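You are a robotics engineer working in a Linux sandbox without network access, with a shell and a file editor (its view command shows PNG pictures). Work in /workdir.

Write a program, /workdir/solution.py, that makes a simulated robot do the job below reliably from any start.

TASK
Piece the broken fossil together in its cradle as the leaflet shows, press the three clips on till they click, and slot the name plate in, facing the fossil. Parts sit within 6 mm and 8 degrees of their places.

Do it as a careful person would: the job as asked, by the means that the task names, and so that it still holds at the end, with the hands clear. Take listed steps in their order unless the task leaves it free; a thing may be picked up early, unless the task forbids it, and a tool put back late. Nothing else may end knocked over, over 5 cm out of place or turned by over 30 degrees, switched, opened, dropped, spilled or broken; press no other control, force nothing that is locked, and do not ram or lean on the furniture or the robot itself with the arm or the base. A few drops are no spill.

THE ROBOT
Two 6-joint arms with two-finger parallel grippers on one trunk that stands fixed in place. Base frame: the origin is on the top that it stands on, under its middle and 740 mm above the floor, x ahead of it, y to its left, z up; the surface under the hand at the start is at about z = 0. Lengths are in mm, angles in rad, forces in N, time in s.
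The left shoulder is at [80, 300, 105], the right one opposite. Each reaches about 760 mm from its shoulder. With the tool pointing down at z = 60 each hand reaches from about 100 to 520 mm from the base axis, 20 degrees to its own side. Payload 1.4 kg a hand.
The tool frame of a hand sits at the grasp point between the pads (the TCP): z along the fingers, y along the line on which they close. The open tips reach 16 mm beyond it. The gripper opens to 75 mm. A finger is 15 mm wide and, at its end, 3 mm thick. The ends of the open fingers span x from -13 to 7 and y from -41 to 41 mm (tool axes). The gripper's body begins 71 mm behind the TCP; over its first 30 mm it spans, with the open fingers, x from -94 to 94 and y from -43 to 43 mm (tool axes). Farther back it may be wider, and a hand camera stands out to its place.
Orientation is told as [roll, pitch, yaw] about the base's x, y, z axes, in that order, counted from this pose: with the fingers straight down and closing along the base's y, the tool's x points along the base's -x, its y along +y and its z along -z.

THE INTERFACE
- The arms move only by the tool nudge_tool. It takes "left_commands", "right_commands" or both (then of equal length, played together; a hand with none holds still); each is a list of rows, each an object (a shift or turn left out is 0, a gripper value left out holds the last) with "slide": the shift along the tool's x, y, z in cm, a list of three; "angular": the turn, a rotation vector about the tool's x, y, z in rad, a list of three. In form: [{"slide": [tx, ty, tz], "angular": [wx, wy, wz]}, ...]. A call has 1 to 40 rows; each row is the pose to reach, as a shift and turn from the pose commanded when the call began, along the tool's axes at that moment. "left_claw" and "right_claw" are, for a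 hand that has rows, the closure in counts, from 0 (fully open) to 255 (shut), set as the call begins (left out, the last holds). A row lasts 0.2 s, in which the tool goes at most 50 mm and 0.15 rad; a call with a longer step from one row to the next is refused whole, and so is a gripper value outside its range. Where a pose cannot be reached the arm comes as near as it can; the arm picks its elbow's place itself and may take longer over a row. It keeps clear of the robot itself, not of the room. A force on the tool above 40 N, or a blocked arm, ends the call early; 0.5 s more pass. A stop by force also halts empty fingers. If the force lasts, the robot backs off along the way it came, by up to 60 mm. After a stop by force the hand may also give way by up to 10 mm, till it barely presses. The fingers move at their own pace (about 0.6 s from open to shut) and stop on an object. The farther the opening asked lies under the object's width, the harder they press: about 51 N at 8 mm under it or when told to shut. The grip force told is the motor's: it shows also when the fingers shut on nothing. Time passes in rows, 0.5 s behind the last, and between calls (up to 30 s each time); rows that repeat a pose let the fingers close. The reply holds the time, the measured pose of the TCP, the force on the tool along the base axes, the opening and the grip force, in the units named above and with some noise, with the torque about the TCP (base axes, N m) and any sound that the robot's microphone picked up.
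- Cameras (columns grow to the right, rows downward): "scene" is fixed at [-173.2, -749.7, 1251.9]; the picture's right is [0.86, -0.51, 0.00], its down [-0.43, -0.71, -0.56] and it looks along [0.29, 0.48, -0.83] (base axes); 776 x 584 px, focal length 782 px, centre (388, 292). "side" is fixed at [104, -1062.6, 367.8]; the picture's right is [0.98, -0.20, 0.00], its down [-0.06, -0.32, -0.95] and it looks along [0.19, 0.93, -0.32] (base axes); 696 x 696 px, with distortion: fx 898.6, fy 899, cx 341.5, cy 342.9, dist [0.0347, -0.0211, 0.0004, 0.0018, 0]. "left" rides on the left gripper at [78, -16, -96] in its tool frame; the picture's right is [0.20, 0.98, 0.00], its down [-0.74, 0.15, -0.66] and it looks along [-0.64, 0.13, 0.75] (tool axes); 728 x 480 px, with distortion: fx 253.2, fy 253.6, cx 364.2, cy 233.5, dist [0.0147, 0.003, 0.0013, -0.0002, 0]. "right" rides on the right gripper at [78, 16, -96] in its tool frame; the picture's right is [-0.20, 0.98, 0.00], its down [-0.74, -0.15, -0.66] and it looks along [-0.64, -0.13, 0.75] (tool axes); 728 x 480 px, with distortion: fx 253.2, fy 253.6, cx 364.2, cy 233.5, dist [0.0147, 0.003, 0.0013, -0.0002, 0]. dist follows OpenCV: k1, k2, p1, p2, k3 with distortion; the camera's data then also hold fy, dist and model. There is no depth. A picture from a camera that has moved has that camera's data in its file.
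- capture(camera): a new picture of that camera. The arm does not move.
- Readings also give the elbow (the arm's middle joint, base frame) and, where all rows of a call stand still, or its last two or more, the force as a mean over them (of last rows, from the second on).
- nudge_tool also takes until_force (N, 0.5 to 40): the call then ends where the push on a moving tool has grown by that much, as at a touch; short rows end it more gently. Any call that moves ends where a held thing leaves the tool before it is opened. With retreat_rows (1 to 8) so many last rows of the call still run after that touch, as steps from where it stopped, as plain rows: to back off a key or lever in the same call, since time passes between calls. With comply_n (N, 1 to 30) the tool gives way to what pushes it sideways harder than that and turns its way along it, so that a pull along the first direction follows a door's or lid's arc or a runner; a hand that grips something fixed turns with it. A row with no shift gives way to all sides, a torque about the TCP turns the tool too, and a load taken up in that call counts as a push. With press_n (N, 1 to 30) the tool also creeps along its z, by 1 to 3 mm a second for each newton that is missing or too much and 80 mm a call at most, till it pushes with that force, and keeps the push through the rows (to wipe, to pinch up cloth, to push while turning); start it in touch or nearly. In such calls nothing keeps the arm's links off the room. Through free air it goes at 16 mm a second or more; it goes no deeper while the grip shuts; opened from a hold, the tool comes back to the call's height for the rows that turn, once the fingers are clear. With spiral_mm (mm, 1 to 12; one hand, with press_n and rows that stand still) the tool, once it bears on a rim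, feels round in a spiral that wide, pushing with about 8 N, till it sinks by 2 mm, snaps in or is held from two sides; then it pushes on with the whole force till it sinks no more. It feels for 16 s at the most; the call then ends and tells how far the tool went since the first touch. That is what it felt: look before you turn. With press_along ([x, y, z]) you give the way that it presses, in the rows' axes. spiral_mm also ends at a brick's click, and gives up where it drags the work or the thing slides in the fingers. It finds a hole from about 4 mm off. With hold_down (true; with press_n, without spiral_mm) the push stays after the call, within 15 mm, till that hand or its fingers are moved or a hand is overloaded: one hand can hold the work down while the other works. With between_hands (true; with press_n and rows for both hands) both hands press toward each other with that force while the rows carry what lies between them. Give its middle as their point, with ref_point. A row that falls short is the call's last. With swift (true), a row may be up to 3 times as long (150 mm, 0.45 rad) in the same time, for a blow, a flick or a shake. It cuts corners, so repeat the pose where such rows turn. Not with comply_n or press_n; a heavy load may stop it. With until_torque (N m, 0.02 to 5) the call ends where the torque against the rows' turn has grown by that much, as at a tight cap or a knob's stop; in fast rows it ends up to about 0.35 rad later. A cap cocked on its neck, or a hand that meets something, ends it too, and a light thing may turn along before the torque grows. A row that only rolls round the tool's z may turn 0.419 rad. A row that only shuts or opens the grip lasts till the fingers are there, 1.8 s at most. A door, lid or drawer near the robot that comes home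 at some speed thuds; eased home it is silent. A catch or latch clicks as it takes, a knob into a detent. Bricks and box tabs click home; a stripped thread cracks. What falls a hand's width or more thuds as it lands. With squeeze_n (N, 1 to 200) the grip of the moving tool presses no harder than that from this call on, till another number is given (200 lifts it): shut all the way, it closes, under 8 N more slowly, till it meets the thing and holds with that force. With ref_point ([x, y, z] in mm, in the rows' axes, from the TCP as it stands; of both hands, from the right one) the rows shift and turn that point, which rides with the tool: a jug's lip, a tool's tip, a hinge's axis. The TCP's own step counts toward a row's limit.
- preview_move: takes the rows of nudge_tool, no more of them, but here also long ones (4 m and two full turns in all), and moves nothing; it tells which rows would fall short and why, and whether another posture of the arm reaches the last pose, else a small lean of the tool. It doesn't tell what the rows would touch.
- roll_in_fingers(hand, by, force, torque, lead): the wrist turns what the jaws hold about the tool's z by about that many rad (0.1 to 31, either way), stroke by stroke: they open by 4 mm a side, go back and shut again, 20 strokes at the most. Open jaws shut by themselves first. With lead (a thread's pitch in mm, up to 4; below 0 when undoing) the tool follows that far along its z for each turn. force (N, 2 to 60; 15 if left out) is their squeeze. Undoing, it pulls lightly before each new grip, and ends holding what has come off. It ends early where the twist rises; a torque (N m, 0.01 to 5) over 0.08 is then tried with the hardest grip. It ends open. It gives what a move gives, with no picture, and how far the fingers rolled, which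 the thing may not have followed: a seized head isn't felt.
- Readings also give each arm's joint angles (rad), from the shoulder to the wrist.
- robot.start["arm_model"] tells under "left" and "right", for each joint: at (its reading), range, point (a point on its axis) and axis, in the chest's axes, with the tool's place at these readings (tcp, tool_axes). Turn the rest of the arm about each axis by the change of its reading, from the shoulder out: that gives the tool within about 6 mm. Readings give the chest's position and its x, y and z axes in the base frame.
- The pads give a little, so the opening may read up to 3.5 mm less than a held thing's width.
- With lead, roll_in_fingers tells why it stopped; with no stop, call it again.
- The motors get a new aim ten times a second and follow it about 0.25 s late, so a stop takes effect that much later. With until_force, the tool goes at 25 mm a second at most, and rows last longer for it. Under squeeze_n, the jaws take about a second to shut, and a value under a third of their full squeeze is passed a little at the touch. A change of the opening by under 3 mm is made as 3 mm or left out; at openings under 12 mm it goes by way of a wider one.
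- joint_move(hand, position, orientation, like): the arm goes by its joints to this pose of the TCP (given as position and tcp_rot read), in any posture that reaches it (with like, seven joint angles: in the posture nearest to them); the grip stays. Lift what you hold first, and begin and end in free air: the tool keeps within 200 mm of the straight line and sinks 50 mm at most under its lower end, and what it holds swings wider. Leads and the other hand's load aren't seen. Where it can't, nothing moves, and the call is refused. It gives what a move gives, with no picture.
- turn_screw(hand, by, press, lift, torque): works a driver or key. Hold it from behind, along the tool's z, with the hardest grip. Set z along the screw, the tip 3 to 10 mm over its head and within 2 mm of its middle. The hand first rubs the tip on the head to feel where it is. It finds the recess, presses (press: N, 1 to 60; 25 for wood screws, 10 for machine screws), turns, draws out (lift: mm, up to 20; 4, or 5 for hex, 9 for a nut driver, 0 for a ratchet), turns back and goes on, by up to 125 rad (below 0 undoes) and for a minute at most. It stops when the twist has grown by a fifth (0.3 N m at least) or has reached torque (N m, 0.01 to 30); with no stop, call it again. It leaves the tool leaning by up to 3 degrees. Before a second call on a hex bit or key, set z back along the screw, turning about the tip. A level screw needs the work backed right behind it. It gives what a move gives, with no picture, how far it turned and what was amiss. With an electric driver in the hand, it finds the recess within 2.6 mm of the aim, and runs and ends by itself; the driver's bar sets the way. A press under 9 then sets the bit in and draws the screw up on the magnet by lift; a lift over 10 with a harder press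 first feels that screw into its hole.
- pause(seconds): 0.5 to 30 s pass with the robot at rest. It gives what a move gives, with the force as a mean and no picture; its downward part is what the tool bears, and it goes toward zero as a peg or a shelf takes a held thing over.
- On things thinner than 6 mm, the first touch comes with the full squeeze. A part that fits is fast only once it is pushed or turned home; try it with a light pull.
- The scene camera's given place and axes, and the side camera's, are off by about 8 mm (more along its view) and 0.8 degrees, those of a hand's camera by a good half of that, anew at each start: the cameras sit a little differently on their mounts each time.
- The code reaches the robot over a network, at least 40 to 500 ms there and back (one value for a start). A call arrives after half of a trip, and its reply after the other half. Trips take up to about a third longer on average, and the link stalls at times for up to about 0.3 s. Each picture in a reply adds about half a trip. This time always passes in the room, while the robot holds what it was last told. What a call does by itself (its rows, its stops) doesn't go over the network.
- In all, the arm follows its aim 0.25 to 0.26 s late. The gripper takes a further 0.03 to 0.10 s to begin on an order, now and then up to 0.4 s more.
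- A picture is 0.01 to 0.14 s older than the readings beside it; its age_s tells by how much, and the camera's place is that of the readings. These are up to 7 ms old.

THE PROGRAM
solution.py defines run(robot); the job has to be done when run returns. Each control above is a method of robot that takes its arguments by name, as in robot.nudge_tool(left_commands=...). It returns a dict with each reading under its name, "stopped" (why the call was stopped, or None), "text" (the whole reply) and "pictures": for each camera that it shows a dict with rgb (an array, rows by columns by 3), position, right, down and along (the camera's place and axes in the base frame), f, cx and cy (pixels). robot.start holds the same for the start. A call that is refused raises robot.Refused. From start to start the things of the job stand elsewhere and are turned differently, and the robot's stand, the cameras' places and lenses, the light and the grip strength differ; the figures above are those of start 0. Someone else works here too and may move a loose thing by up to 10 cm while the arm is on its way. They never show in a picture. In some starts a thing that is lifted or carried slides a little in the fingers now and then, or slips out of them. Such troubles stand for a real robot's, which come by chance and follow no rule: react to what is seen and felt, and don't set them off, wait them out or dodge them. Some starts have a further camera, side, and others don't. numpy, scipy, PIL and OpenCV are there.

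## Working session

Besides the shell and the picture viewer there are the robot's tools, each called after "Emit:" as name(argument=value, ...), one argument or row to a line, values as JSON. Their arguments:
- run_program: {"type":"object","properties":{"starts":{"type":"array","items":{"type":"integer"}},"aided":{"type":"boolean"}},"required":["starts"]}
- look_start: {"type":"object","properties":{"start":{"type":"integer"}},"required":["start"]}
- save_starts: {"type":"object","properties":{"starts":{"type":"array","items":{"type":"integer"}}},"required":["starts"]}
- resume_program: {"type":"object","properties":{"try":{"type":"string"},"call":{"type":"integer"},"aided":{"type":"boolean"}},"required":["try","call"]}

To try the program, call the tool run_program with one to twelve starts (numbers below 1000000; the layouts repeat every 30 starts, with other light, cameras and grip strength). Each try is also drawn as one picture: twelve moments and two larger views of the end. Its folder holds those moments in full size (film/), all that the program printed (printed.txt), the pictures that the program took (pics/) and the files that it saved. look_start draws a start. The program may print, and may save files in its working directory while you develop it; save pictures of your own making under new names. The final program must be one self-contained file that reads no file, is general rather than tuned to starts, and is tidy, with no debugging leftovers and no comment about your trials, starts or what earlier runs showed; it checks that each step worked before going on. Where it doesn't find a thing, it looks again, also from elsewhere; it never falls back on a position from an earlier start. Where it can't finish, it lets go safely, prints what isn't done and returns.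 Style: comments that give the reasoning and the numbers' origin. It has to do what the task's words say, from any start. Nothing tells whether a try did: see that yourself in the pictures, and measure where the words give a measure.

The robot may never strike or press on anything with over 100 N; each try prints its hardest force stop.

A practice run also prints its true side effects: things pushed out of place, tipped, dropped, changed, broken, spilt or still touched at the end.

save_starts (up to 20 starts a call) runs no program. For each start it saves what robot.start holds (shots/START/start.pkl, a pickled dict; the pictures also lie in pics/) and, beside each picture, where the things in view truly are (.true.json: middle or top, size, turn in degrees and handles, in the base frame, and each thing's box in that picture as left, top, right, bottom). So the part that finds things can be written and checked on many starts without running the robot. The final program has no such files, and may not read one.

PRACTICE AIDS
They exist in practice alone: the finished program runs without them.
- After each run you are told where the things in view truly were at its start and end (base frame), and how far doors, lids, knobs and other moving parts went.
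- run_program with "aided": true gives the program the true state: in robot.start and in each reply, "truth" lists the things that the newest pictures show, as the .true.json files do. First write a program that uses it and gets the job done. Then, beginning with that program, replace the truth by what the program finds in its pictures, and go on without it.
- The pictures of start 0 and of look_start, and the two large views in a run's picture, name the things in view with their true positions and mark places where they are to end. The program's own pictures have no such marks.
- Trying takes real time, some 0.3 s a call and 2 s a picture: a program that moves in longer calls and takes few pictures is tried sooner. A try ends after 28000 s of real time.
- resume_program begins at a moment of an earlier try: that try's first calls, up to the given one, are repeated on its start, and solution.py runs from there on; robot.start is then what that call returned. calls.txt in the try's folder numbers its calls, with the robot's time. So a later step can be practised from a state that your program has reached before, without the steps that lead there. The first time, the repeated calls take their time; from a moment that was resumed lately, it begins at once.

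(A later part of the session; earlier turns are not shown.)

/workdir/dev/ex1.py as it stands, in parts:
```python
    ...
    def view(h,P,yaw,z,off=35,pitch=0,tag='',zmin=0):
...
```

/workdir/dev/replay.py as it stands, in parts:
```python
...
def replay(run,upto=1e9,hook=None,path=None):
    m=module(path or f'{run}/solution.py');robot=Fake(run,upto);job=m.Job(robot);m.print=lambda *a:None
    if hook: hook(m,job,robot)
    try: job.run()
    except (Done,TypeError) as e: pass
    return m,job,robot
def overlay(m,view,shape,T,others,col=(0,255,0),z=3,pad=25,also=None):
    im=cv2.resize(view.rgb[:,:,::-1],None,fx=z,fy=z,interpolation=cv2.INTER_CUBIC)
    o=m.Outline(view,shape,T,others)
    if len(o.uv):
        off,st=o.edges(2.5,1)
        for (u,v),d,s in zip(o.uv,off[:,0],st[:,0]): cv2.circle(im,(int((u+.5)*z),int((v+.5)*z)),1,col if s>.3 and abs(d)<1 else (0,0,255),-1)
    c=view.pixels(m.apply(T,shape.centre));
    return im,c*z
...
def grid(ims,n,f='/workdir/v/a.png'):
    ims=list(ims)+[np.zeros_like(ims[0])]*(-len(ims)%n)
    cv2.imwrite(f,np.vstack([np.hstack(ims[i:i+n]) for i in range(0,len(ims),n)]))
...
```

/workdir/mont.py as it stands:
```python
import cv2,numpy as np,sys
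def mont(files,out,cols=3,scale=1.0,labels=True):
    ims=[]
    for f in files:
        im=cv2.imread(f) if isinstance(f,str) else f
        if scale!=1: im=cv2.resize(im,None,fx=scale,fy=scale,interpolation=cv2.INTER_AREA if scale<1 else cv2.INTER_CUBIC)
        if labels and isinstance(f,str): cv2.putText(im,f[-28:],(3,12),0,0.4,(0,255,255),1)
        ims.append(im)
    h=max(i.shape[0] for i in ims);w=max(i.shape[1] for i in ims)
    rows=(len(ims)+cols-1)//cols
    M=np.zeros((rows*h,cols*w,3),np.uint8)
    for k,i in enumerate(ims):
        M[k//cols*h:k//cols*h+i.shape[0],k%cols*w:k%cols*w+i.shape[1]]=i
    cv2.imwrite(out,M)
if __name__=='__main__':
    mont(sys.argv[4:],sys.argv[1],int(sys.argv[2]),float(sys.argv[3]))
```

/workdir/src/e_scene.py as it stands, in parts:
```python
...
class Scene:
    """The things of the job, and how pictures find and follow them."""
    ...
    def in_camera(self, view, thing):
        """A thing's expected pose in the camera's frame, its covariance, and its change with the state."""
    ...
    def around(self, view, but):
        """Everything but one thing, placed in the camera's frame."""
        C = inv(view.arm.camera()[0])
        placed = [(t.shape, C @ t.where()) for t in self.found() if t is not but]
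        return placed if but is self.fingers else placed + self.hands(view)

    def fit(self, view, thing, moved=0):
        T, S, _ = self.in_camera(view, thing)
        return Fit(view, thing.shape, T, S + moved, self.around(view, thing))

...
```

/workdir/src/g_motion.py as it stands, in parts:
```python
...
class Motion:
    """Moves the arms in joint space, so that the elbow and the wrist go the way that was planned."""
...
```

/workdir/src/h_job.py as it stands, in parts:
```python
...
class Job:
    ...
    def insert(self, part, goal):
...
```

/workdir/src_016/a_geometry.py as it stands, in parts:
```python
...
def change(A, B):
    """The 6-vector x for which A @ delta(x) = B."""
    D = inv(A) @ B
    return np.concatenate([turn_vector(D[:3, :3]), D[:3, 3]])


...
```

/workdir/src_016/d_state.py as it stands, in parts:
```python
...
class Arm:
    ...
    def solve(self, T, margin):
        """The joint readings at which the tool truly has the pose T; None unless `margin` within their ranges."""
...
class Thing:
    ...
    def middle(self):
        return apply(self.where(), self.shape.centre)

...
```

Emit:
run_program(
  starts=[34,35,36,39,40,42,43,44,45,47],
  aided=true,
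)

```text
start 34: the program ran to its end; ended at 802 s after 418 calls; force stops 0; side effects: none; picture: runs/018_start34/film.png
truly, at the start (base frame, mm): fossil cradle middle [278.0, 103.0, 18.0], turned -154.0 degrees; fossil piece middle [308.0, 315.0, 20.0], turned 63.0 degrees; fossil piece middle [332.0, -264.0, 20.0], turned 58.0 degrees; fossil piece middle [380.0, 442.0, 20.0], turned 138.0 degrees; fossil piece middle [235.0, 330.0, 20.0], turned -79.0 degrees; fossil piece middle [411.0, -178.0, 20.0], turned -72.0 degrees; fossil piece middle [253.0, 415.0, 20.0], turned -127.0 degrees; fossil piece middle [402.0, 330.0, 20.0], turned 133.0 degrees; fossil piece middle [331.0, -199.0, 20.0], turned -66.0 degrees; fossil piece middle [314.0, 420.0, 20.0], turned 177.0 degrees; name plate middle [425.0, -285.0, 32.0], turned -90.0 degrees; bridge clip middle [276.0, -348.0, 21.0], turned 131.0 degrees; bridge clip middle [153.0, -174.0, 6.0], turned -175.0 degrees; bridge clip middle [462.0, -265.0, 21.0], turned -162.0 degrees; clip board middle [330.0, -235.0, 9.0], turned -90.0 degrees; shard board middle [337.0, 368.0, 6.0], turned -89.0 degrees
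truly, at the end (base frame, mm): fossil cradle middle [278.0, 103.0, 18.0], turned -154.0 degrees; fossil piece middle [383.0, 162.0, 37.0], turned -155.0 degrees; fossil piece middle [357.0, 149.0, 37.0], turned -154.0 degrees; fossil piece middle [330.0, 136.0, 37.0], turned -154.0 degrees; fossil piece middle [299.0, 120.0, 37.0], turned -154.0 degrees; fossil piece middle [274.0, 110.0, 37.0], turned -154.0 degrees; fossil piece middle [244.0, 94.0, 37.0], turned -154.0 degrees; fossil piece middle [215.0, 82.0, 37.0], turned -154.0 degrees; fossil piece middle [191.0, 69.0, 37.0], turned -154.0 degrees; fossil piece middle [164.0, 56.0, 37.0], turned -154.0 degrees; name plate middle [303.0, 54.0, 49.0], turned -154.0 degrees; bridge clip middle [275.0, 110.0, 42.0], turned -155.0 degrees; bridge clip middle [359.0, 150.0, 42.0], turned -155.0 degrees; bridge clip middle [191.0, 70.0, 42.0], turned 26.0 degrees; shard board middle [337.0, 368.0, 6.0], turned -89.0 degrees; clip board middle [330.0, -235.0, 9.0], turned -90.0 degrees
418 The fossil is mounted.

start 35: the program ran to its end; ended at 892 s after 459 calls; force stops 0; side effects: none; picture: runs/018_start35/film.png
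truly, at the start (base frame, mm): fossil cradle middle [338.0, -35.0, 18.0], turned -90.0 degrees; fossil piece middle [303.0, 265.0, 20.0], turned -16.0 degrees; fossil piece middle [213.0, -315.0, 20.0], turned -27.0 degrees; fossil piece middle [398.0, 311.0, 20.0], turned 123.0 degrees; fossil piece middle [211.0, 265.0, 20.0], turned 106.0 degrees; fossil piece middle [419.0, -342.0, 20.0], turned -122.0 degrees; fossil piece middle [226.0, 349.0, 20.0], turned -87.0 degrees; fossil piece middle [373.0, 244.0, 20.0], turned -109.0 degrees; fossil piece middle [299.0, -337.0, 20.0], turned 45.0 degrees; fossil piece middle [305.0, 326.0, 20.0], turned -105.0 degrees; name plate middle [400.0, -422.0, 32.0], turned -96.0 degrees; bridge clip middle [193.0, -438.0, 21.0], turned 142.0 degrees; bridge clip middle [199.0, -217.0, 6.0], turned 133.0 degrees; bridge clip middle [337.0, -426.0, 15.0], turned 107.0 degrees; shard board middle [304.0, 274.0, 6.0], turned -91.0 degrees; clip board middle [311.0, -362.0, 9.0], turned -96.0 degrees
truly, at the end (base frame, mm): fossil cradle middle [338.0, -35.0, 18.0], turned -90.0 degrees; fossil piece middle [330.0, 85.0, 37.0], turned -90.0 degrees; fossil piece middle [329.0, 56.0, 37.0], turned -90.0 degrees; fossil piece middle [330.0, 26.0, 37.0], turned -90.0 degrees; fossil piece middle [330.0, -9.0, 37.0], turned -90.0 degrees; fossil piece middle [330.0, -35.0, 37.0], turned -90.0 degrees; fossil piece middle [331.0, -69.0, 37.0], turned -90.0 degrees; fossil piece middle [329.0, -100.0, 37.0], turned -90.0 degrees; fossil piece middle [331.0, -127.0, 37.0], turned -90.0 degrees; fossil piece middle [331.0, -159.0, 37.0], turned -90.0 degrees; name plate middle [393.0, -35.0, 49.0], turned -90.0 degrees; bridge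 clip middle [330.0, 58.0, 42.0], turned -90.0 degrees; bridge clip middle [330.0, -128.0, 42.0], turned -90.0 degrees; bridge clip middle [330.0, -35.0, 42.0], turned 90.0 degrees; clip board middle [311.0, -362.0, 9.0], turned -96.0 degrees; shard board middle [304.0, 274.0, 6.0], turned -91.0 degrees
459 The fossil is mounted.

start 36: the program ran to its end; ended at 844 s after 427 calls; force stops 0; side effects: none; picture: runs/018_start36/film.png
truly, at the start (base frame, mm): fossil cradle middle [315.0, -97.0, 18.0], turned 177.0 degrees; fossil piece middle [221.0, 205.0, 20.0], turned -48.0 degrees; fossil piece middle [197.0, -457.0, 11.0], turned -99.0 degrees; fossil piece middle [364.0, 296.0, 20.0], turned -134.0 degrees; fossil piece middle [236.0, 265.0, 20.0], turned 8.0 degrees; fossil piece middle [433.0, -274.0, 20.0], turned -7.0 degrees; fossil piece middle [258.0, 350.0, 20.0], turned -158.0 degrees; fossil piece middle [397.0, 197.0, 21.0], turned 54.0 degrees; fossil piece middle [308.0, -286.0, 20.0], turned -145.0 degrees; fossil piece middle [307.0, 226.0, 20.0], turned -24.0 degrees; name plate middle [430.0, -376.0, 32.0], turned -89.0 degrees; bridge clip middle [341.0, -404.0, 15.0], turned -73.0 degrees; bridge clip middle [269.0, -447.0, 21.0], turned 12.0 degrees; bridge clip middle [202.0, -243.0, 21.0], turned -149.0 degrees; shard board middle [310.0, 279.0, 6.0], turned -96.0 degrees; clip board middle [334.0, -327.0, 9.0], turned -89.0 degrees
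truly, at the end (base frame, mm): fossil cradle middle [315.0, -97.0, 18.0], turned 177.0 degrees; fossil piece middle [434.0, -96.0, 37.0], turned 177.0 degrees; fossil piece middle [402.0, -94.0, 37.0], turned 177.0 degrees; fossil piece middle [372.0, -93.0, 37.0], turned 177.0 degrees; fossil piece middle [338.0, -91.0, 37.0], turned 177.0 degrees; fossil piece middle [313.0, -88.0, 37.0], turned 177.0 degrees; fossil piece middle [280.0, -88.0, 37.0], turned 177.0 degrees; fossil piece middle [249.0, -84.0, 37.0], turned 177.0 degrees; fossil piece middle [222.0, -85.0, 37.0], turned 177.0 degrees; fossil piece middle [191.0, -82.0, 37.0], turned 177.0 degrees; name plate middle [312.0, -152.0, 49.0], turned 177.0 degrees; bridge clip middle [222.0, -84.0, 42.0], turned -3.0 degrees; bridge clip middle [408.0, -94.0, 42.0], turned 177.0 degrees; bridge clip middle [315.0, -89.0, 42.0], turned -3.0 degrees; shard board middle [310.0, 279.0, 6.0], turned -96.0 degrees; clip board middle [334.0, -327.0, 9.0], turned -89.0 degrees
64 Trying again: the piece 2 from the wide end is not where it was.
427 The fossil is mounted.

start 39: the program ran to its end; ended at 901 s after 420 calls; force stops 0; side effects: none; picture: runs/018_start39/film.png
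truly, at the start (base frame, mm): fossil cradle middle [338.0, -135.0, 18.0], turned -90.0 degrees; fossil piece middle [342.0, 136.0, 20.0], turned -116.0 degrees; fossil piece middle [486.0, -481.0, 11.0], turned 159.0 degrees; fossil piece middle [429.0, 262.0, 20.0], turned 88.0 degrees; fossil piece middle [247.0, 172.0, 20.0], turned 82.0 degrees; fossil piece middle [423.0, -353.0, 20.0], turned -94.0 degrees; fossil piece middle [275.0, 233.0, 20.0], turned -101.0 degrees; fossil piece middle [424.0, 130.0, 20.0], turned -82.0 degrees; fossil piece middle [311.0, -389.0, 20.0], turned -136.0 degrees; fossil piece middle [340.0, 229.0, 20.0], turned -102.0 degrees; name plate middle [425.0, -485.0, 32.0], turned -90.0 degrees; bridge clip middle [94.0, -539.0, 6.0], turned -92.0 degrees; bridge clip middle [305.0, -555.0, 21.0], turned 22.0 degrees; bridge clip middle [305.0, -486.0, 15.0], turned -77.0 degrees; clip board middle [330.0, -435.0, 9.0], turned -90.0 degrees; shard board middle [341.0, 178.0, 6.0], turned -88.0 degrees
truly, at the end (base frame, mm): fossil cradle middle [338.0, -135.0, 18.0], turned -90.0 degrees; fossil piece middle [329.0, -16.0, 37.0], turned -90.0 degrees; fossil piece middle [330.0, -44.0, 37.0], turned -90.0 degrees; fossil piece middle [330.0, -74.0, 37.0], turned -90.0 degrees; fossil piece middle [330.0, -108.0, 37.0], turned -90.0 degrees; fossil piece middle [330.0, -135.0, 37.0], turned -90.0 degrees; fossil piece middle [330.0, -169.0, 37.0], turned -90.0 degrees; fossil piece middle [329.0, -201.0, 37.0], turned -91.0 degrees; fossil piece middle [331.0, -228.0, 37.0], turned -90.0 degrees; fossil piece middle [330.0, -259.0, 37.0], turned -90.0 degrees; name plate middle [393.0, -134.0, 49.0], turned -90.0 degrees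; bridge clip middle [330.0, -42.0, 42.0], turned -90.0 degrees; bridge clip middle [330.0, -228.0, 42.0], turned 90.0 degrees; bridge clip middle [330.0, -135.0, 42.0], turned 90.0 degrees; clip board middle [330.0, -435.0, 9.0], turned -90.0 degrees; shard board middle [341.0, 178.0, 6.0], turned -88.0 degrees
420 The fossil is mounted.

start 40: the program ran to its end; ended at 1356 s after 693 calls; force stops 0; side effects: none; picture: runs/018_start40/film.png
truly, at the start (base frame, mm): fossil cradle middle [286.0, -215.0, 18.0], turned -4.0 degrees; fossil piece middle [403.0, 204.0, 20.0], turned 5.0 degrees; fossil piece middle [223.0, -447.0, 20.0], turned -95.0 degrees; fossil piece middle [341.0, 236.0, 20.0], turned 12.0 degrees; fossil piece middle [235.0, 77.0, 20.0], turned 15.0 degrees; fossil piece middle [404.0, -371.0, 20.0], turned -69.0 degrees; fossil piece middle [226.0, 199.0, 20.0], turned -154.0 degrees; fossil piece middle [324.0, 75.0, 21.0], turned -2.0 degrees; fossil piece middle [305.0, -368.0, 20.0], turned 118.0 degrees; fossil piece middle [340.0, 169.0, 20.0], turned 140.0 degrees; name plate middle [423.0, -477.0, 32.0], turned -87.0 degrees; bridge clip middle [232.0, -527.0, 21.0], turned 7.0 degrees; bridge clip middle [291.0, -479.0, 25.0], turned -177.0 degrees; bridge clip middle [351.0, -519.0, 15.0], turned 93.0 degrees; clip board middle [326.0, -432.0, 9.0], turned -87.0 degrees; shard board middle [336.0, 158.0, 6.0], turned -86.0 degrees
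truly, at the end (base frame, mm): fossil cradle middle [286.0, -215.0, 18.0], turned -4.0 degrees; fossil piece middle [164.0, -214.0, 37.0], turned -5.0 degrees; fossil piece middle [193.0, -217.0, 37.0], turned -6.0 degrees; fossil piece middle [223.0, -219.0, 37.0], turned -3.0 degrees; fossil piece middle [258.0, -221.0, 37.0], turned -4.0 degrees; fossil piece middle [284.0, -223.0, 37.0], turned -4.0 degrees; fossil piece middle [317.0, -225.0, 37.0], turned -4.0 degrees; fossil piece middle [349.0, -227.0, 37.0], turned -4.0 degrees; fossil piece middle [377.0, -229.0, 37.0], turned -4.0 degrees; fossil piece middle [408.0, -231.0, 37.0], turned -4.0 degrees; name plate middle [289.0, -160.0, 49.0], turned -4.0 degrees; bridge clip middle [192.0, -217.0, 42.0], turned 176.0 degrees; bridge clip middle [285.0, -223.0, 42.0], turned 176.0 degrees; bridge clip middle [378.0, -229.0, 42.0], turned 176.0 degrees; clip board middle [326.0, -432.0, 9.0], turned -87.0 degrees; shard board middle [336.0, 158.0, 6.0], turned -86.0 degrees
271 Trying again: the piece 7 from the wide end slipped out.
317 Trying again: out of reach.
321 Trying again: the piece 7 from the wide end slipped out.
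381 Trying again: the piece 9 from the wide end slipped out.
389 Trying again: no room for the fingers at the piece 9 from the wide end.
400 Trying again: the piece 9 from the wide end slipped out.
560 Trying again: the clip 1 is not where it was.
562 Trying again: the clip 1 is not where it was.
693 The fossil is mounted.

start 42: the program ran to its end; ended at 761 s after 416 calls; force stops 0; side effects: none; picture: runs/018_start42/film.png
truly, at the start (base frame, mm): fossil cradle middle [269.0, 43.0, 18.0], turned 11.0 degrees; fossil piece middle [321.0, 227.0, 20.0], turned -80.0 degrees; fossil piece middle [236.0, -262.0, 20.0], turned -35.0 degrees; fossil piece middle [404.0, 328.0, 20.0], turned -57.0 degrees; fossil piece middle [217.0, 223.0, 20.0], turned 10.0 degrees; fossil piece middle [401.0, -285.0, 20.0], turned -70.0 degrees; fossil piece middle [218.0, 357.0, 20.0], turned -25.0 degrees; fossil piece middle [383.0, 257.0, 20.0], turned 84.0 degrees; fossil piece middle [301.0, -287.0, 20.0], turned 67.0 degrees; fossil piece middle [323.0, 330.0, 20.0], turned -106.0 degrees; name plate middle [417.0, -391.0, 32.0], turned -88.0 degrees; bridge clip middle [189.0, -383.0, 21.0], turned -88.0 degrees; bridge clip middle [316.0, -456.0, 21.0], turned -15.0 degrees; bridge clip middle [490.0, -383.0, 6.0], turned 10.0 degrees; shard board middle [321.0, 279.0, 6.0], turned -92.0 degrees; clip board middle [321.0, -344.0, 9.0], turned -88.0 degrees
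truly, at the end (base frame, mm): fossil cradle middle [269.0, 43.0, 18.0], turned 11.0 degrees; fossil piece middle [152.0, 12.0, 37.0], turned 11.0 degrees; fossil piece middle [180.0, 17.0, 37.0], turned 9.0 degrees; fossil piece middle [211.0, 23.0, 37.0], turned 11.0 degrees; fossil piece middle [245.0, 29.0, 37.0], turned 11.0 degrees; fossil piece middle [270.0, 35.0, 37.0], turned 11.0 degrees; fossil piece middle [303.0, 42.0, 37.0], turned 12.0 degrees; fossil piece middle [335.0, 48.0, 37.0], turned 11.0 degrees; fossil piece middle [362.0, 53.0, 37.0], turned 11.0 degrees; fossil piece middle [392.0, 58.0, 37.0], turned 11.0 degrees; name plate middle [259.0, 97.0, 49.0], turned 11.0 degrees; bridge clip middle [271.0, 35.0, 42.0], turned -169.0 degrees; bridge clip middle [362.0, 53.0, 42.0], turned -169.0 degrees; bridge clip middle [180.0, 17.0, 42.0], turned -169.0 degrees; clip board middle [322.0, -344.0, 9.0], turned -88.0 degrees; shard board middle [321.0, 279.0, 6.0], turned -92.0 degrees
305 Trying again: the clip 2 is not where it was.
307 Trying again: no room for the fingers at the clip 2.
416 The fossil is mounted.

start 43: the program ran to its end; ended at 761 s after 405 calls; force stops 0; side effects: none; picture: runs/018_start43/film.png
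truly, at the start (base frame, mm): fossil cradle middle [271.0, -159.0, 18.0], turned -1.0 degrees; fossil piece middle [323.0, 39.0, 20.0], turned -85.0 degrees; fossil piece middle [269.0, -403.0, 20.0], turned -17.0 degrees; fossil piece middle [415.0, 132.0, 20.0], turned -62.0 degrees; fossil piece middle [241.0, 49.0, 20.0], turned -105.0 degrees; fossil piece middle [427.0, -423.0, 20.0], turned -74.0 degrees; fossil piece middle [253.0, 150.0, 20.0], turned -135.0 degrees; fossil piece middle [391.0, 5.0, 21.0], turned -27.0 degrees; fossil piece middle [345.0, -420.0, 20.0], turned -68.0 degrees; fossil piece middle [345.0, 114.0, 20.0], turned 16.0 degrees; name plate middle [437.0, -530.0, 32.0], turned -92.0 degrees; bridge clip middle [259.0, -499.0, 15.0], turned 174.0 degrees; bridge clip middle [468.0, -602.0, 6.0], turned -72.0 degrees; bridge clip middle [308.0, -594.0, 16.0], turned 90.0 degrees; clip board middle [344.0, -477.0, 9.0], turned -92.0 degrees; shard board middle [329.0, 91.0, 6.0], turned -97.0 degrees
truly, at the end (base frame, mm): fossil cradle middle [271.0, -159.0, 18.0], turned -1.0 degrees; fossil piece middle [151.0, -164.0, 37.0], turned -3.0 degrees; fossil piece middle [179.0, -165.0, 37.0], turned -1.0 degrees; fossil piece middle [211.0, -166.0, 37.0], turned -1.0 degrees; fossil piece middle [245.0, -165.0, 37.0], turned -1.0 degrees; fossil piece middle [271.0, -168.0, 37.0], turned -1.0 degrees; fossil piece middle [305.0, -167.0, 37.0], turned -1.0 degrees; fossil piece middle [336.0, -169.0, 37.0], turned -1.0 degrees; fossil piece middle [364.0, -169.0, 37.0], turned -1.0 degrees; fossil piece middle [395.0, -169.0, 37.0], turned -1.0 degrees; name plate middle [272.0, -104.0, 49.0], turned -1.0 degrees; bridge clip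 middle [271.0, -167.0, 42.0], turned -1.0 degrees; bridge clip middle [178.0, -165.0, 42.0], turned 178.0 degrees; bridge clip middle [364.0, -169.0, 42.0], turned 178.0 degrees; clip board middle [344.0, -477.0, 9.0], turned -92.0 degrees; shard board middle [329.0, 91.0, 6.0], turned -97.0 degrees
171 Trying again: the piece 6 from the wide end is not under the fingers.
174 Trying again: the piece 6 from the wide end is not where it was.
405 The fossil is mounted.

start 44: the program ran to its end; ended at 747 s after 450 calls; force stops 0; side effects: none; picture: runs/018_start44/film.png
truly, at the start (base frame, mm): fossil cradle middle [323.0, -181.0, 18.0], turned -117.0 degrees; fossil piece middle [307.0, 66.0, 20.0], turned 70.0 degrees; fossil piece middle [336.0, -493.0, 20.0], turned 180.0 degrees; fossil piece middle [406.0, 189.0, 20.0], turned -10.0 degrees; fossil piece middle [238.0, 37.0, 20.0], turned 16.0 degrees; fossil piece middle [436.0, -449.0, 20.0], turned -144.0 degrees; fossil piece middle [224.0, 182.0, 20.0], turned -93.0 degrees; fossil piece middle [391.0, 78.0, 20.0], turned -120.0 degrees; fossil piece middle [342.0, -440.0, 20.0], turned -71.0 degrees; fossil piece middle [315.0, 189.0, 20.0], turned -49.0 degrees; name plate middle [428.0, -555.0, 32.0], turned -95.0 degrees; bridge clip middle [219.0, -548.0, 21.0], turned -149.0 degrees; bridge clip middle [278.0, -554.0, 16.0], turned 7.0 degrees; bridge clip middle [361.0, -578.0, 15.0], turned -93.0 degrees; clip board middle [338.0, -497.0, 9.0], turned -95.0 degrees; shard board middle [326.0, 119.0, 6.0], turned -90.0 degrees
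truly, at the end (base frame, mm): fossil cradle middle [323.0, -181.0, 18.0], turned -117.0 degrees; fossil piece middle [370.0, -73.0, 37.0], turned -118.0 degrees; fossil piece middle [357.0, -97.0, 37.0], turned -118.0 degrees; fossil piece middle [343.0, -124.0, 37.0], turned -117.0 degrees; fossil piece middle [328.0, -154.0, 37.0], turned -117.0 degrees; fossil piece middle [316.0, -177.0, 37.0], turned -118.0 degrees; fossil piece middle [300.0, -207.0, 37.0], turned -117.0 degrees; fossil piece middle [285.0, -235.0, 37.0], turned -117.0 degrees; fossil piece middle [274.0, -260.0, 37.0], turned -117.0 degrees; fossil piece middle [260.0, -287.0, 37.0], turned -117.0 degrees; name plate middle [428.0, -555.0, 32.0], turned -95.0 degrees; bridge clip middle [218.0, -548.0, 21.0], turned -149.0 degrees; bridge clip middle [301.0, 90.0, 25.0], turned -95.0 degrees; bridge clip middle [361.0, -578.0, 15.0], turned -98.0 degrees; clip board middle [338.0, -497.0, 9.0], turned -95.0 degrees; shard board middle [326.0, 119.0, 6.0], turned -90.0 degrees
is not where it was.
231 Trying again: the cradle is not where it was.
248 Trying again: the piece 7 from the wide end is not where it was.
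297 Trying again: the piece 9 from the wide end is not where it was.
315 Trying again: the cradle is not where it was.
369 Trying again: the place for setting down is not free.
371 Trying again: the place for setting down is not free.
373 Trying again: the place for setting down is not free.
375 Trying again: the place for setting down is not free.
377 Trying again: the place for setting down is not free.
379 Trying again: the place for setting down is not free.
381 Trying again: the place for setting down is not free.
383 Trying again: the place for setting down is not free.
385 Trying again: the place for setting down is not free.
387 Trying again: the place for setting down is not free.
389 Trying again: the place for setting down is not free.
391 Trying again: the place for setting down is not free.
393 Trying again: the place for setting down is not free.
395 Trying again: the place for setting down is not free.
397 Trying again: the place for setting down is not free.
399 Trying again: the place for setting down is not free.
401 Trying again: the place for setting down is not free.
403 Trying again: the place for setting down is not free.
405 Trying again: the place for setting down is not free.
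407 Trying again: the place for setting down is not free.
409 Trying again: the place for setting down is not free.
411 Trying again: the place for setting down is not free.
413 Trying again: the place for setting down is not free.
415 Trying again: the place for setting down is not free.
417 Trying again: the place for setting down is not free.
419 Trying again: the place for setting down is not free.
421 Trying again: the place for setting down is not free.
423 Trying again: the place for setting down is not free.
425 Trying again: the place for setting down is not free.
427 Trying again: the place for setting down is not free.
429 Trying again: the place for setting down is not free.
431 Trying again: the place for setting down is not free.
433 Trying again: the place for setting down is not free.
435 Trying again: the place for setting down is not free.
437 Trying again: the place for setting down is not free.
439 Trying again: the place for setting down is not free.
441 Trying again: the place for setting down is not free.
441 Stopping: the clip 1 could not be put in.
450 Not done: clip 1, clip 2, clip 3, name plate

start 45: the program ran to its end; ended at 840 s after 465 calls; force stops 0; side effects: none; picture: runs/018_start45/film.png
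truly, at the start (base frame, mm): fossil cradle middle [274.0, -162.0, 18.0], turned -10.0 degrees; fossil piece middle [246.0, 178.0, 20.0], turned 173.0 degrees; fossil piece middle [239.0, -355.0, 20.0], turned 86.0 degrees; fossil piece middle [390.0, 226.0, 20.0], turned -153.0 degrees; fossil piece middle [239.0, 102.0, 20.0], turned -22.0 degrees; fossil piece middle [416.0, -319.0, 20.0], turned -150.0 degrees; fossil piece middle [218.0, 238.0, 20.0], turned -121.0 degrees; fossil piece middle [310.0, 258.0, 20.0], turned 88.0 degrees; fossil piece middle [334.0, -335.0, 20.0], turned -66.0 degrees; fossil piece middle [321.0, 161.0, 20.0], turned 16.0 degrees; name plate middle [430.0, -442.0, 32.0], turned -90.0 degrees; bridge clip middle [200.0, -417.0, 21.0], turned -116.0 degrees; bridge clip middle [297.0, -452.0, 15.0], turned 161.0 degrees; bridge clip middle [345.0, -488.0, 21.0], turned 157.0 degrees; shard board middle [306.0, 200.0, 6.0], turned -83.0 degrees; clip board middle [335.0, -392.0, 9.0], turned -90.0 degrees
truly, at the end (base frame, mm): fossil cradle middle [274.0, -162.0, 18.0], turned -10.0 degrees; fossil piece middle [156.0, -149.0, 37.0], turned -10.0 degrees; fossil piece middle [184.0, -155.0, 37.0], turned -10.0 degrees; fossil piece middle [214.0, -160.0, 37.0], turned -10.0 degrees; fossil piece middle [247.0, -165.0, 37.0], turned -9.0 degrees; fossil piece middle [273.0, -171.0, 37.0], turned -10.0 degrees; fossil piece middle [307.0, -175.0, 37.0], turned -10.0 degrees; fossil piece middle [337.0, -181.0, 37.0], turned -10.0 degrees; fossil piece middle [365.0, -186.0, 37.0], turned -10.0 degrees; fossil piece middle [395.0, -191.0, 37.0], turned -10.0 degrees; name plate middle [284.0, -108.0, 49.0], turned -10.0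 degrees; bridge clip middle [181.0, -154.0, 42.0], turned -10.0 degrees; bridge clip middle [365.0, -186.0, 42.0], turned -10.0 degrees; bridge clip middle [273.0, -170.0, 42.0], turned 170.0 degrees; clip board middle [335.0, -392.0, 9.0], turned -90.0 degrees; shard board middle [306.0, 200.0, 6.0], turned -83.0 degrees
132 Trying again: out of reach.
334 Trying again: the clip 1 slipped out.
350 Trying again: the clip 1 slipped out.
465 The fossil is mounted.

start 47: the program ran to its end; ended at 889 s after 412 calls; force stops 0; side effects: none; picture: runs/018_start47/film.png
truly, at the start (base frame, mm): fossil cradle middle [258.0, -39.0, 18.0], turned -43.0 degrees; fossil piece middle [321.0, 222.0, 20.0], turned -83.0 degrees; fossil piece middle [265.0, -246.0, 20.0], turned 10.0 degrees; fossil piece middle [394.0, 318.0, 20.0], turned -69.0 degrees; fossil piece middle [236.0, 243.0, 20.0], turned -133.0 degrees; fossil piece middle [408.0, -278.0, 20.0], turned -76.0 degrees; fossil piece middle [226.0, 354.0, 20.0], turned 180.0 degrees; fossil piece middle [402.0, 198.0, 20.0], turned -116.0 degrees; fossil piece middle [326.0, -272.0, 20.0], turned -70.0 degrees; fossil piece middle [314.0, 303.0, 20.0], turned 71.0 degrees; name plate middle [414.0, -386.0, 32.0], turned -94.0 degrees; bridge clip middle [189.0, -338.0, 21.0], turned 119.0 degrees; bridge clip middle [283.0, -372.0, 25.0], turned 176.0 degrees; bridge clip middle [342.0, -438.0, 21.0], turned -110.0 degrees; shard board middle [324.0, 275.0, 6.0], turned -95.0 degrees; clip board middle [323.0, -329.0, 9.0], turned -94.0 degrees
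truly, at the end (base frame, mm): fossil cradle middle [258.0, -39.0, 18.0], turned -43.0 degrees; fossil piece middle [164.0, 36.0, 37.0], turned -43.0 degrees; fossil piece middle [186.0, 18.0, 37.0], turned -43.0 degrees; fossil piece middle [207.0, -3.0, 37.0], turned -43.0 degrees; fossil piece middle [233.0, -26.0, 37.0], turned -43.0 degrees; fossil piece middle [252.0, -44.0, 37.0], turned -43.0 degrees; fossil piece middle [278.0, -69.0, 37.0], turned -42.0 degrees; fossil piece middle [301.0, -90.0, 37.0], turned -43.0 degrees; fossil piece middle [322.0, -108.0, 37.0], turned -43.0 degrees; fossil piece middle [343.0, -129.0, 37.0], turned -43.0 degrees; name plate middle [296.0, 2.0, 49.0], turned -43.0 degrees; bridge clip middle [253.0, -45.0, 42.0], turned 137.0 degrees; bridge clip middle [321.0, -108.0, 42.0], turned 137.0 degrees; bridge clip middle [185.0, 18.0, 42.0], turned -43.0 degrees; clip board middle [323.0, -329.0, 9.0], turned -94.0 degrees; shard board middle [324.0, 275.0, 6.0], turned -95.0 degrees
39 Trying again: the piece 1 from the wide end is not under the fingers.
42 Trying again: the piece 1 from the wide end is not where it was.
412 The fossil is mounted.
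```

```bash
cd /workdir && grep -E "PRINT|FIND|FOUND" runs/018_start44/trace.txt | cut -c1-140 | head -24; sed -n 1,17p runs/018_start44/trace.txt | cut -c1-80; grep "see cradle" runs/018_start44/trace.txt | awk '{printf "%s:%s/%s ", $1,$5,$6}' | cut -c1-1500
```

```text
 36 PRINT Trying again: the piece 1 from the wide end is not where it was.
207 PRINT Trying again: the piece 7 from the wide end is not where it was.
209 PRINT Trying again: the piece 7 from the wide end is not where it was.
220 PRINT Trying again: the cradle is not where it was.
220 FIND cradle
226 PRINT Trying again: the cradle is not where it was.
226 FIND cradle
231 PRINT Trying again: the cradle is not where it was.
231 FIND cradle
243 FIND cradle
248 PRINT Trying again: the piece 7 from the wide end is not where it was.
297 PRINT Trying again: the piece 9 from the wide end is not where it was.
306 FIND cradle
315 PRINT Trying again: the cradle is not where it was.
315 FIND cradle
369 PRINT Trying again: the place for setting down is not free.
371 PRINT Trying again: the place for setting down is not free.
373 PRINT Trying again: the place for setting down is not free.
375 PRINT Trying again: the place for setting down is not free.
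377 PRINT Trying again: the place for setting down is not free.
379 PRINT Trying again: the place for setting down is not free.
381 PRINT Trying again: the place for setting down is not free.
383 PRINT Trying again: the place for setting down is not free.
385 PRINT Trying again: the place for setting down is not free.
 34    cradle [297 -154 17] yaw -113 tilt 0
 34    board [339 -468 6] yaw 90 tilt 0
 34    board [270 120 6] yaw 94 tilt 0
 34    piece 9 from the wide end [261 90 19] yaw 74 tilt 0
 34    piece 8 from the wide end [337 -464 19] yaw -175 tilt 0
 34    piece 7 from the wide end [362 218 22] yaw -6 tilt 8
 34    piece 6 from the wide end [193 55 19] yaw 21 tilt 0
 34    piece 5 from the wide end [433 -411 19] yaw -139 tilt 0
 34    piece 4 from the wide end [195 151 19] yaw -85 tilt 0
 34    piece 3 from the wide end [343 111 19] yaw -115 tilt 0
 34    piece 2 from the wide end [338 -411 19] yaw -66 tilt 0
 34    piece 1 from the wide end [286 173 19] yaw -43 tilt 0
 34    clip 1 [285 -530 16] yaw -176 tilt 94
 34    clip 2 [223 -525 24] yaw 36 tilt 6
 34    clip 3 [368 -548 14] yaw -80 tilt 90
 34    name plate [434 -518 32] yaw -90 tilt 0
 34 ==== INSTALL piece 1 from the wide end t=43
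48:0.77/0.77 51:0.78/0.78 53:0.80/0.80 55:0.81/0.81 61:0.76/0.77 63:0.00/L0 66:0.00/L0 73:0.78/0.77 75:0.73/0.73 77:0.76/0.76 79:0.76/0.77 85:0.80/0.80 96:0.78/0.79 99:0.81/0.80 101:0.82/0.82 104:0.81/0.80 110:0.83/0.83 122:0.72/0.76 125:0.78/0.79 127:0.77/0.77 130:0.74/0.76 137:0.80/0.80 149:0.71/0.71 152:0.72/0.72 154:0.75/0.74 156:0.72/0.72 163:0.72/0.71 192:0.73/0.73 194:0.70/0.70 196:0.76/0.76 198:0.72/0.72 204:0.72/0.72 220:0.14/0.24 226:0.09/0.25 231:0.10/0.39 236:0.18/0.21 248:0.79/0.79 250:0.75/0.76 252:0.70/0.70 258:0.68/0.68 261:0.77/0.77 263:0.71/0.71 265:0.68/0.68 271:0.71/0.71 281:0.68/0.70 283:0.75/0.75 285:0.79/0.79 287:0.78/0.78 293:0.75/0.77 297:0.37/L301 299:0.24/0.37 311:0.50/0.48 315:0.45/0.47 326:0.25/0.52 328:0.46/0.51 331:0.49/0.48 333:0.58/0.59 339:0.65/0.65 342:0.77/0.81 344:0.75/0.75 346:0.63/0.68 369:0.58/0.55 371:0.48/0.63 373:0.66/0.71 375:0.52/0.64 377:0.67/0.67 379:0.66/0.64 381:0.66/0.65 383:0.65/0.65 385:0.65/0.65 387:0.64/0.64 389:0.63/0.63 391:0.63/0.64 393:0.63/0.64 395:0.63/0.64 397:0.64/0.64 399:0.63/0.63 401:0.63/0.64 403:0.63/0.63 405:0.63/0.63 407:0.64/0.64 409:0.63/0.64 411:0.64/0.64 413:0.64/0.64 415:0.63/0.63 417:0.62/0.64 419:0.63/0.64 421:0.62/0.63 423:0.63/0.64 425:0.64/0.65 427:0.63/0.63 429:0.62/0.63 431:0.63/0.64 433:0.64/0.64 435:0.63/0.64 437:0.64/0.64 439:0.64/0.64 441:0.64/0.64 443:0.64/0.64 445:0.65/0.64 
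```

```bash
cd /workdir && awk '$1>=352 && $1<=373' runs/018_start44/trace.txt | cut -c1-150
```

```text
352   grasp off [-0.1 0.1 0.3][0.3 0.2 -0.1] width 9.9 of 10.4
354     see clip 1 True 0.90 0.90 L270 [0.1 0.3 -0.2][-0.1 0.0 0.0] inhand [0.1 0.3 -0.2][-0.1 0.0 0.0]
354 STEP ('pass', 'right', '2.0', '[1.00 0.00 0.00]', '[-12.9 37.9 5.5]', '[250 -11 115]', 'tilt 45', 'daring', 0)
354 PASS_OVER clip 1
357     see clip 1 True 0.93 0.93 L315 [0.0 0.1 0.0][0.1 -0.0 -0.0] inhand [0.0 0.1 0.0][0.1 -0.0 -0.0]
359     see clip 1 True 0.60 0.60 L371 [-1.1 -0.4 2.2][-3.1 -1.4 0.4] inhand [-1.0 -0.4 1.5][-0.6 -0.2 -0.6]
360     settle miss [0.4 -0.2 -1.1] [2 3 4 -6 -5 2]
361     see clip 1 True 0.50 0.56 L415 [-0.0 -0.3 0.1][-0.2 -0.5 0.2] inhand [-0.0 -0.2 0.1][0.1 -0.0 0.0]
362     settle miss [-1.2 0.2 -0.0] [-1 -6 8 -6 -1 -1]
363   grasp off [0.2 -0.1 0.3][1.0 -0.0 -0.2] width 9.9 of 10.1
366     see clip 1 True 0.32 0.62 L323 [3.8 -0.6 0.4][0.2 -4.4 -3.0] inhand [3.8 -0.6 0.4][0.2 -4.4 -2.9]
366 STEP ('down', 'left', '3.2', '[-0.01 -0.07 -1.00]', '[0.3 8.3 42.9]', '[262 110 9]', 'tilt 0', 'daring', 0)
366 SET_DOWN clip 1
367     via 1
369     see clip 1 True 0.81 0.81 L279 [-0.3 -0.8 -0.2][0.4 -0.4 -0.8] inhand [-0.3 -0.8 -0.2][0.4 -0.4 -0.8]
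369     see cradle True 0.58 0.55 L1480 [-0.3 0.5 0.0][-2.6 0.5 -4.2] 
369     see board True 0.48 0.85 L1081 [1.9 -0.5 -0.1][-9.4 1.8 1.6] 
369 PRINT Trying again: the place for setting down is not free.
369 STEP ('down', 'left', '3.0', '[-0.02 -0.06 -1.00]', '[0.4 8.5 43.7]', '[262 110 9]', 'tilt 0', 'daring', 0)
369 SET_DOWN clip 1
371     see clip 1 True 0.82 0.82 L279 [-0.1 -0.2 -0.1][0.2 -0.2 -0.5] inhand [-0.1 -0.2 -0.1][0.2 -0.2 -0.5]
371     see cradle True 0.48 0.63 L1536 [-0.3 -0.1 0.1][-1.6 2.2 -0.5] 
371     see board True 0.85 0.86 L1157 [0.1 -0.2 0.2][1.3 -0.8 0.4] 
371 PRINT Trying again: the place for setting down is not free.
371 STEP ('down', 'left', '3.0', '[-0.03 -0.06 -1.00]', '[0.4 8.7 44.2]', '[262 110 9]', 'tilt 0', 'daring', 0)
371 SET_DOWN clip 1
373     see clip 1 True 0.81 0.82 L280 [-0.1 -0.1 -0.0][0.1 -0.2 -0.3] inhand [-0.1 -0.1 -0.0][0.1 -0.2 -0.3]
373     see cradle True 0.66 0.71 L1491 [-0.2 -0.0 -0.1][0.3 -0.1 -0.5] 
373     see board True 0.87 0.87 L1144 [0.1 -0.1 0.0][0.3 -0.1 0.3] 
373 PRINT Trying again: the place for setting down is not free.
373 PUT_ASIDE clip 1
373 STEP ('down', 'left', '0.5', '[-0.03 -0.06 -1.00]', '[0.4 8.9 44.6]', '[263 110 11]', 'tilt 3', 'daring', 0)
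373 SET_DOWN clip 1
```

```bash
cd /workdir && cat > t61.py <<'EOF'
import sys; sys.path.insert(0,'dev')
from replay import *
run='runs/'+sys.argv[1]
def hook(m,job,robot):
    views=[]
    oldl=m.Motion.look
    def look(s,arm):
        v=oldl(s,arm);v.n=len(views);views.append(v);return v
    m.Motion.look=look
    old=m.Scene.accept
    def new(s,view,thing,fit):
        if thing.kind in('cradle','board'):
            T,S,J=s.in_camera(view,thing);x=m.change(T,fit.T)
            d=x@np.linalg.solve(S,x)
            old(s,view,thing,fit)
            print(thing.name,view.arm.name[0],view.n,'q%.2f L%d'%(fit.quality,fit.length),'chi2 %.0f'%d,np.degrees(x[:3]).round(1),x[3:].round(0),'->',thing.middle().round(0)[:2])
        else: old(s,view,thing,fit)
    m.Scene.accept=new
m,job,robot=replay(run,34,hook,sys.argv[2] if len(sys.argv)>2 else None)
np.set_printoptions(precision=1)
for a in job.scene.arms: print(a.name,(a.errors-a.MEAN)/a.DEVIATION)
EOF
OMP_NUM_THREADS=1 python t61.py 018_start44
```

```text
cradle r 15 q0.76 L2181 chi2 11 [ 5.9  2.5 -0.8] [14.  1. 10.] -> [ 307. -171.]
cradle r 12 q0.79 L3147 chi2 4 [-0.4 -0.7  0.4] [-0.  2. -4.] -> [ 306. -170.]
cradle r 13 q0.78 L2423 chi2 7 [ 0.5  0.3 -0.3] [-2.  2.  0.] -> [ 304. -168.]
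cradle l 6 q0.57 L453 chi2 2 [ 5.   0.3 -0.8] [ 0. 20. 14.] -> [ 303. -166.]
cradle r 14 q0.77 L1771 chi2 2 [-0.1 -0.1  0.1] [-2. -1.  1.] -> [ 303. -166.]
cradle r 8 q0.70 L3381 chi2 3 [-0.4 -0.2  0.1] [ 1. -3. -0.] -> [ 302. -166.]
cradle r 9 q0.73 L2981 chi2 2 [0.1 0.1 0.1] [-0.  1. -0.] -> [ 302. -165.]
cradle l 5 q0.61 L727 chi2 27 [ 5.1 -3.1  0.4] [ 3. -0. 12.] -> [ 294. -153.]
cradle r 11 q0.76 L633 chi2 2 [0.2 0.1 0.2] [1. 1. 1.] -> [ 294. -154.]
cradle r 10 q0.73 L908 chi2 3 [-0.  -0.2 -0.1] [ 1. -1. -0.] -> [ 294. -153.]
board r 9 q0.80 L1198 chi2 3 [-0.1 -0.4  0.5] [-2.  6.  0.] -> [ 340. -466.]
board r 11 q0.82 L893 chi2 2 [-0.1 -0.1 -0. ] [-0. -2. -1.] -> [ 340. -466.]
board r 10 q0.76 L1182 chi2 1 [ 0.1 -0.2  0.1] [ 0. -0. -1.] -> [ 340. -466.]
board r 8 q0.67 L1344 chi2 1 [ 0.  -0.  -0.1] [0. 2. 1.] -> [ 340. -466.]
board l 7 q0.55 L927 chi2 26 [ 2.2 -1.5  4.1] [-3. -3.  4.] -> [268. 119.]
left [-0.  -1.3  0.5  1.9 -0.2  1.4  0.   1.3  0.8  0.4 -0.1  0.   1.5 -1.5 -0.1  0.1 -0.1  0.2 -0.  -0.  -0.  -0.   0.  -0.  -1.8  2.3  0.5 -1.  -1.4  0.2]
right [ 1.1  0.   0.5  1.1  0.3 -1.6  0.  -0.2  1.2  1.4 -0.3 -0.  -0.8 -0.   1.5  0.5  0.1 -0.7 -0.   0.   0.  -0.   0.   0.  -1.1 -0.  -0.4  0.4  1.3  0.4]
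```

```bash
cd /workdir && cat > t62.py <<'EOF'
import sys; sys.path.insert(0,'dev')
from replay import *
run='runs/'+sys.argv[1]; ims=[]
def hook(m,job,robot):
    old=m.Scene.accept
    def new(s,view,thing,fit):
        if thing.kind in('cradle','board') and view.arm.name=='left':
            im,c=overlay(m,view,thing.shape,fit.T,s.around(view,thing),z=1); ims.append(im[:320])
        old(s,view,thing,fit)
    m.Scene.accept=new
m,job,robot=replay(run,34,hook)
grid(ims,2)
EOF
OMP_NUM_THREADS=1 python t62.py 018_start44; cat t33.py | head -50
```

```text
from t34 import *
def report(S,th):
    tp=[t for t in th if t['name']=='fossil piece'];tp.sort(key=lambda t:t['size'][1])
    tc=[t for t in th if t['name']=='bridge clip']
    o=''
    for p,t in zip(S.pieces,tp):
        if p.T is None: o+=' MISSING%s'%t['centre'];continue
        W=p.where();e=p.middle()-t['centre'];dy=(np.degrees(np.arctan2(W[1,0],W[0,0]))-t['yaw']+180)%360-180
        o+=' %s(%.0f,%.0f,%.0f|%.0f,%.0f)'%('WRONG' if np.linalg.norm(e)>22 or abs(dy)>8 else '',*e,dy,np.degrees(np.arccos(W[2,2]))-t['tilt'])
    o+='\n   '
    for t in tc:
        c=[c for c in S.clips if c.T is not None and np.linalg.norm(c.middle()-t['centre'])<30]
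        if not c: o+=' MISSING%s'%t['centre'];continue
        W=c[0].where();o+=' (%.0f,%.0f,%.0f|%.0f/%d)'%(*(c[0].middle()-t['centre']),np.degrees(np.arccos(W[2,2])),t['tilt'])
    return o+' nclips %d'%sum(c.T is not None for c in S.clips)
if __name__=='__main__':
  for run in sorted(glob.glob('runs/010*'))[int(sys.argv[1])::2]:
    S,V=cached(run);th=truth(run);t0=time.time()
    S.search(V,'piece');t1=time.time();S.search(V,'clip');t2=time.time();S.search(V,'piece',True)
    print(run,'%.1f %.1f %.1f'%(t1-t0,t2-t1,time.time()-t2),'plate',S.plate.T is not None,'\n  ',report(S,th),flush=True)
```

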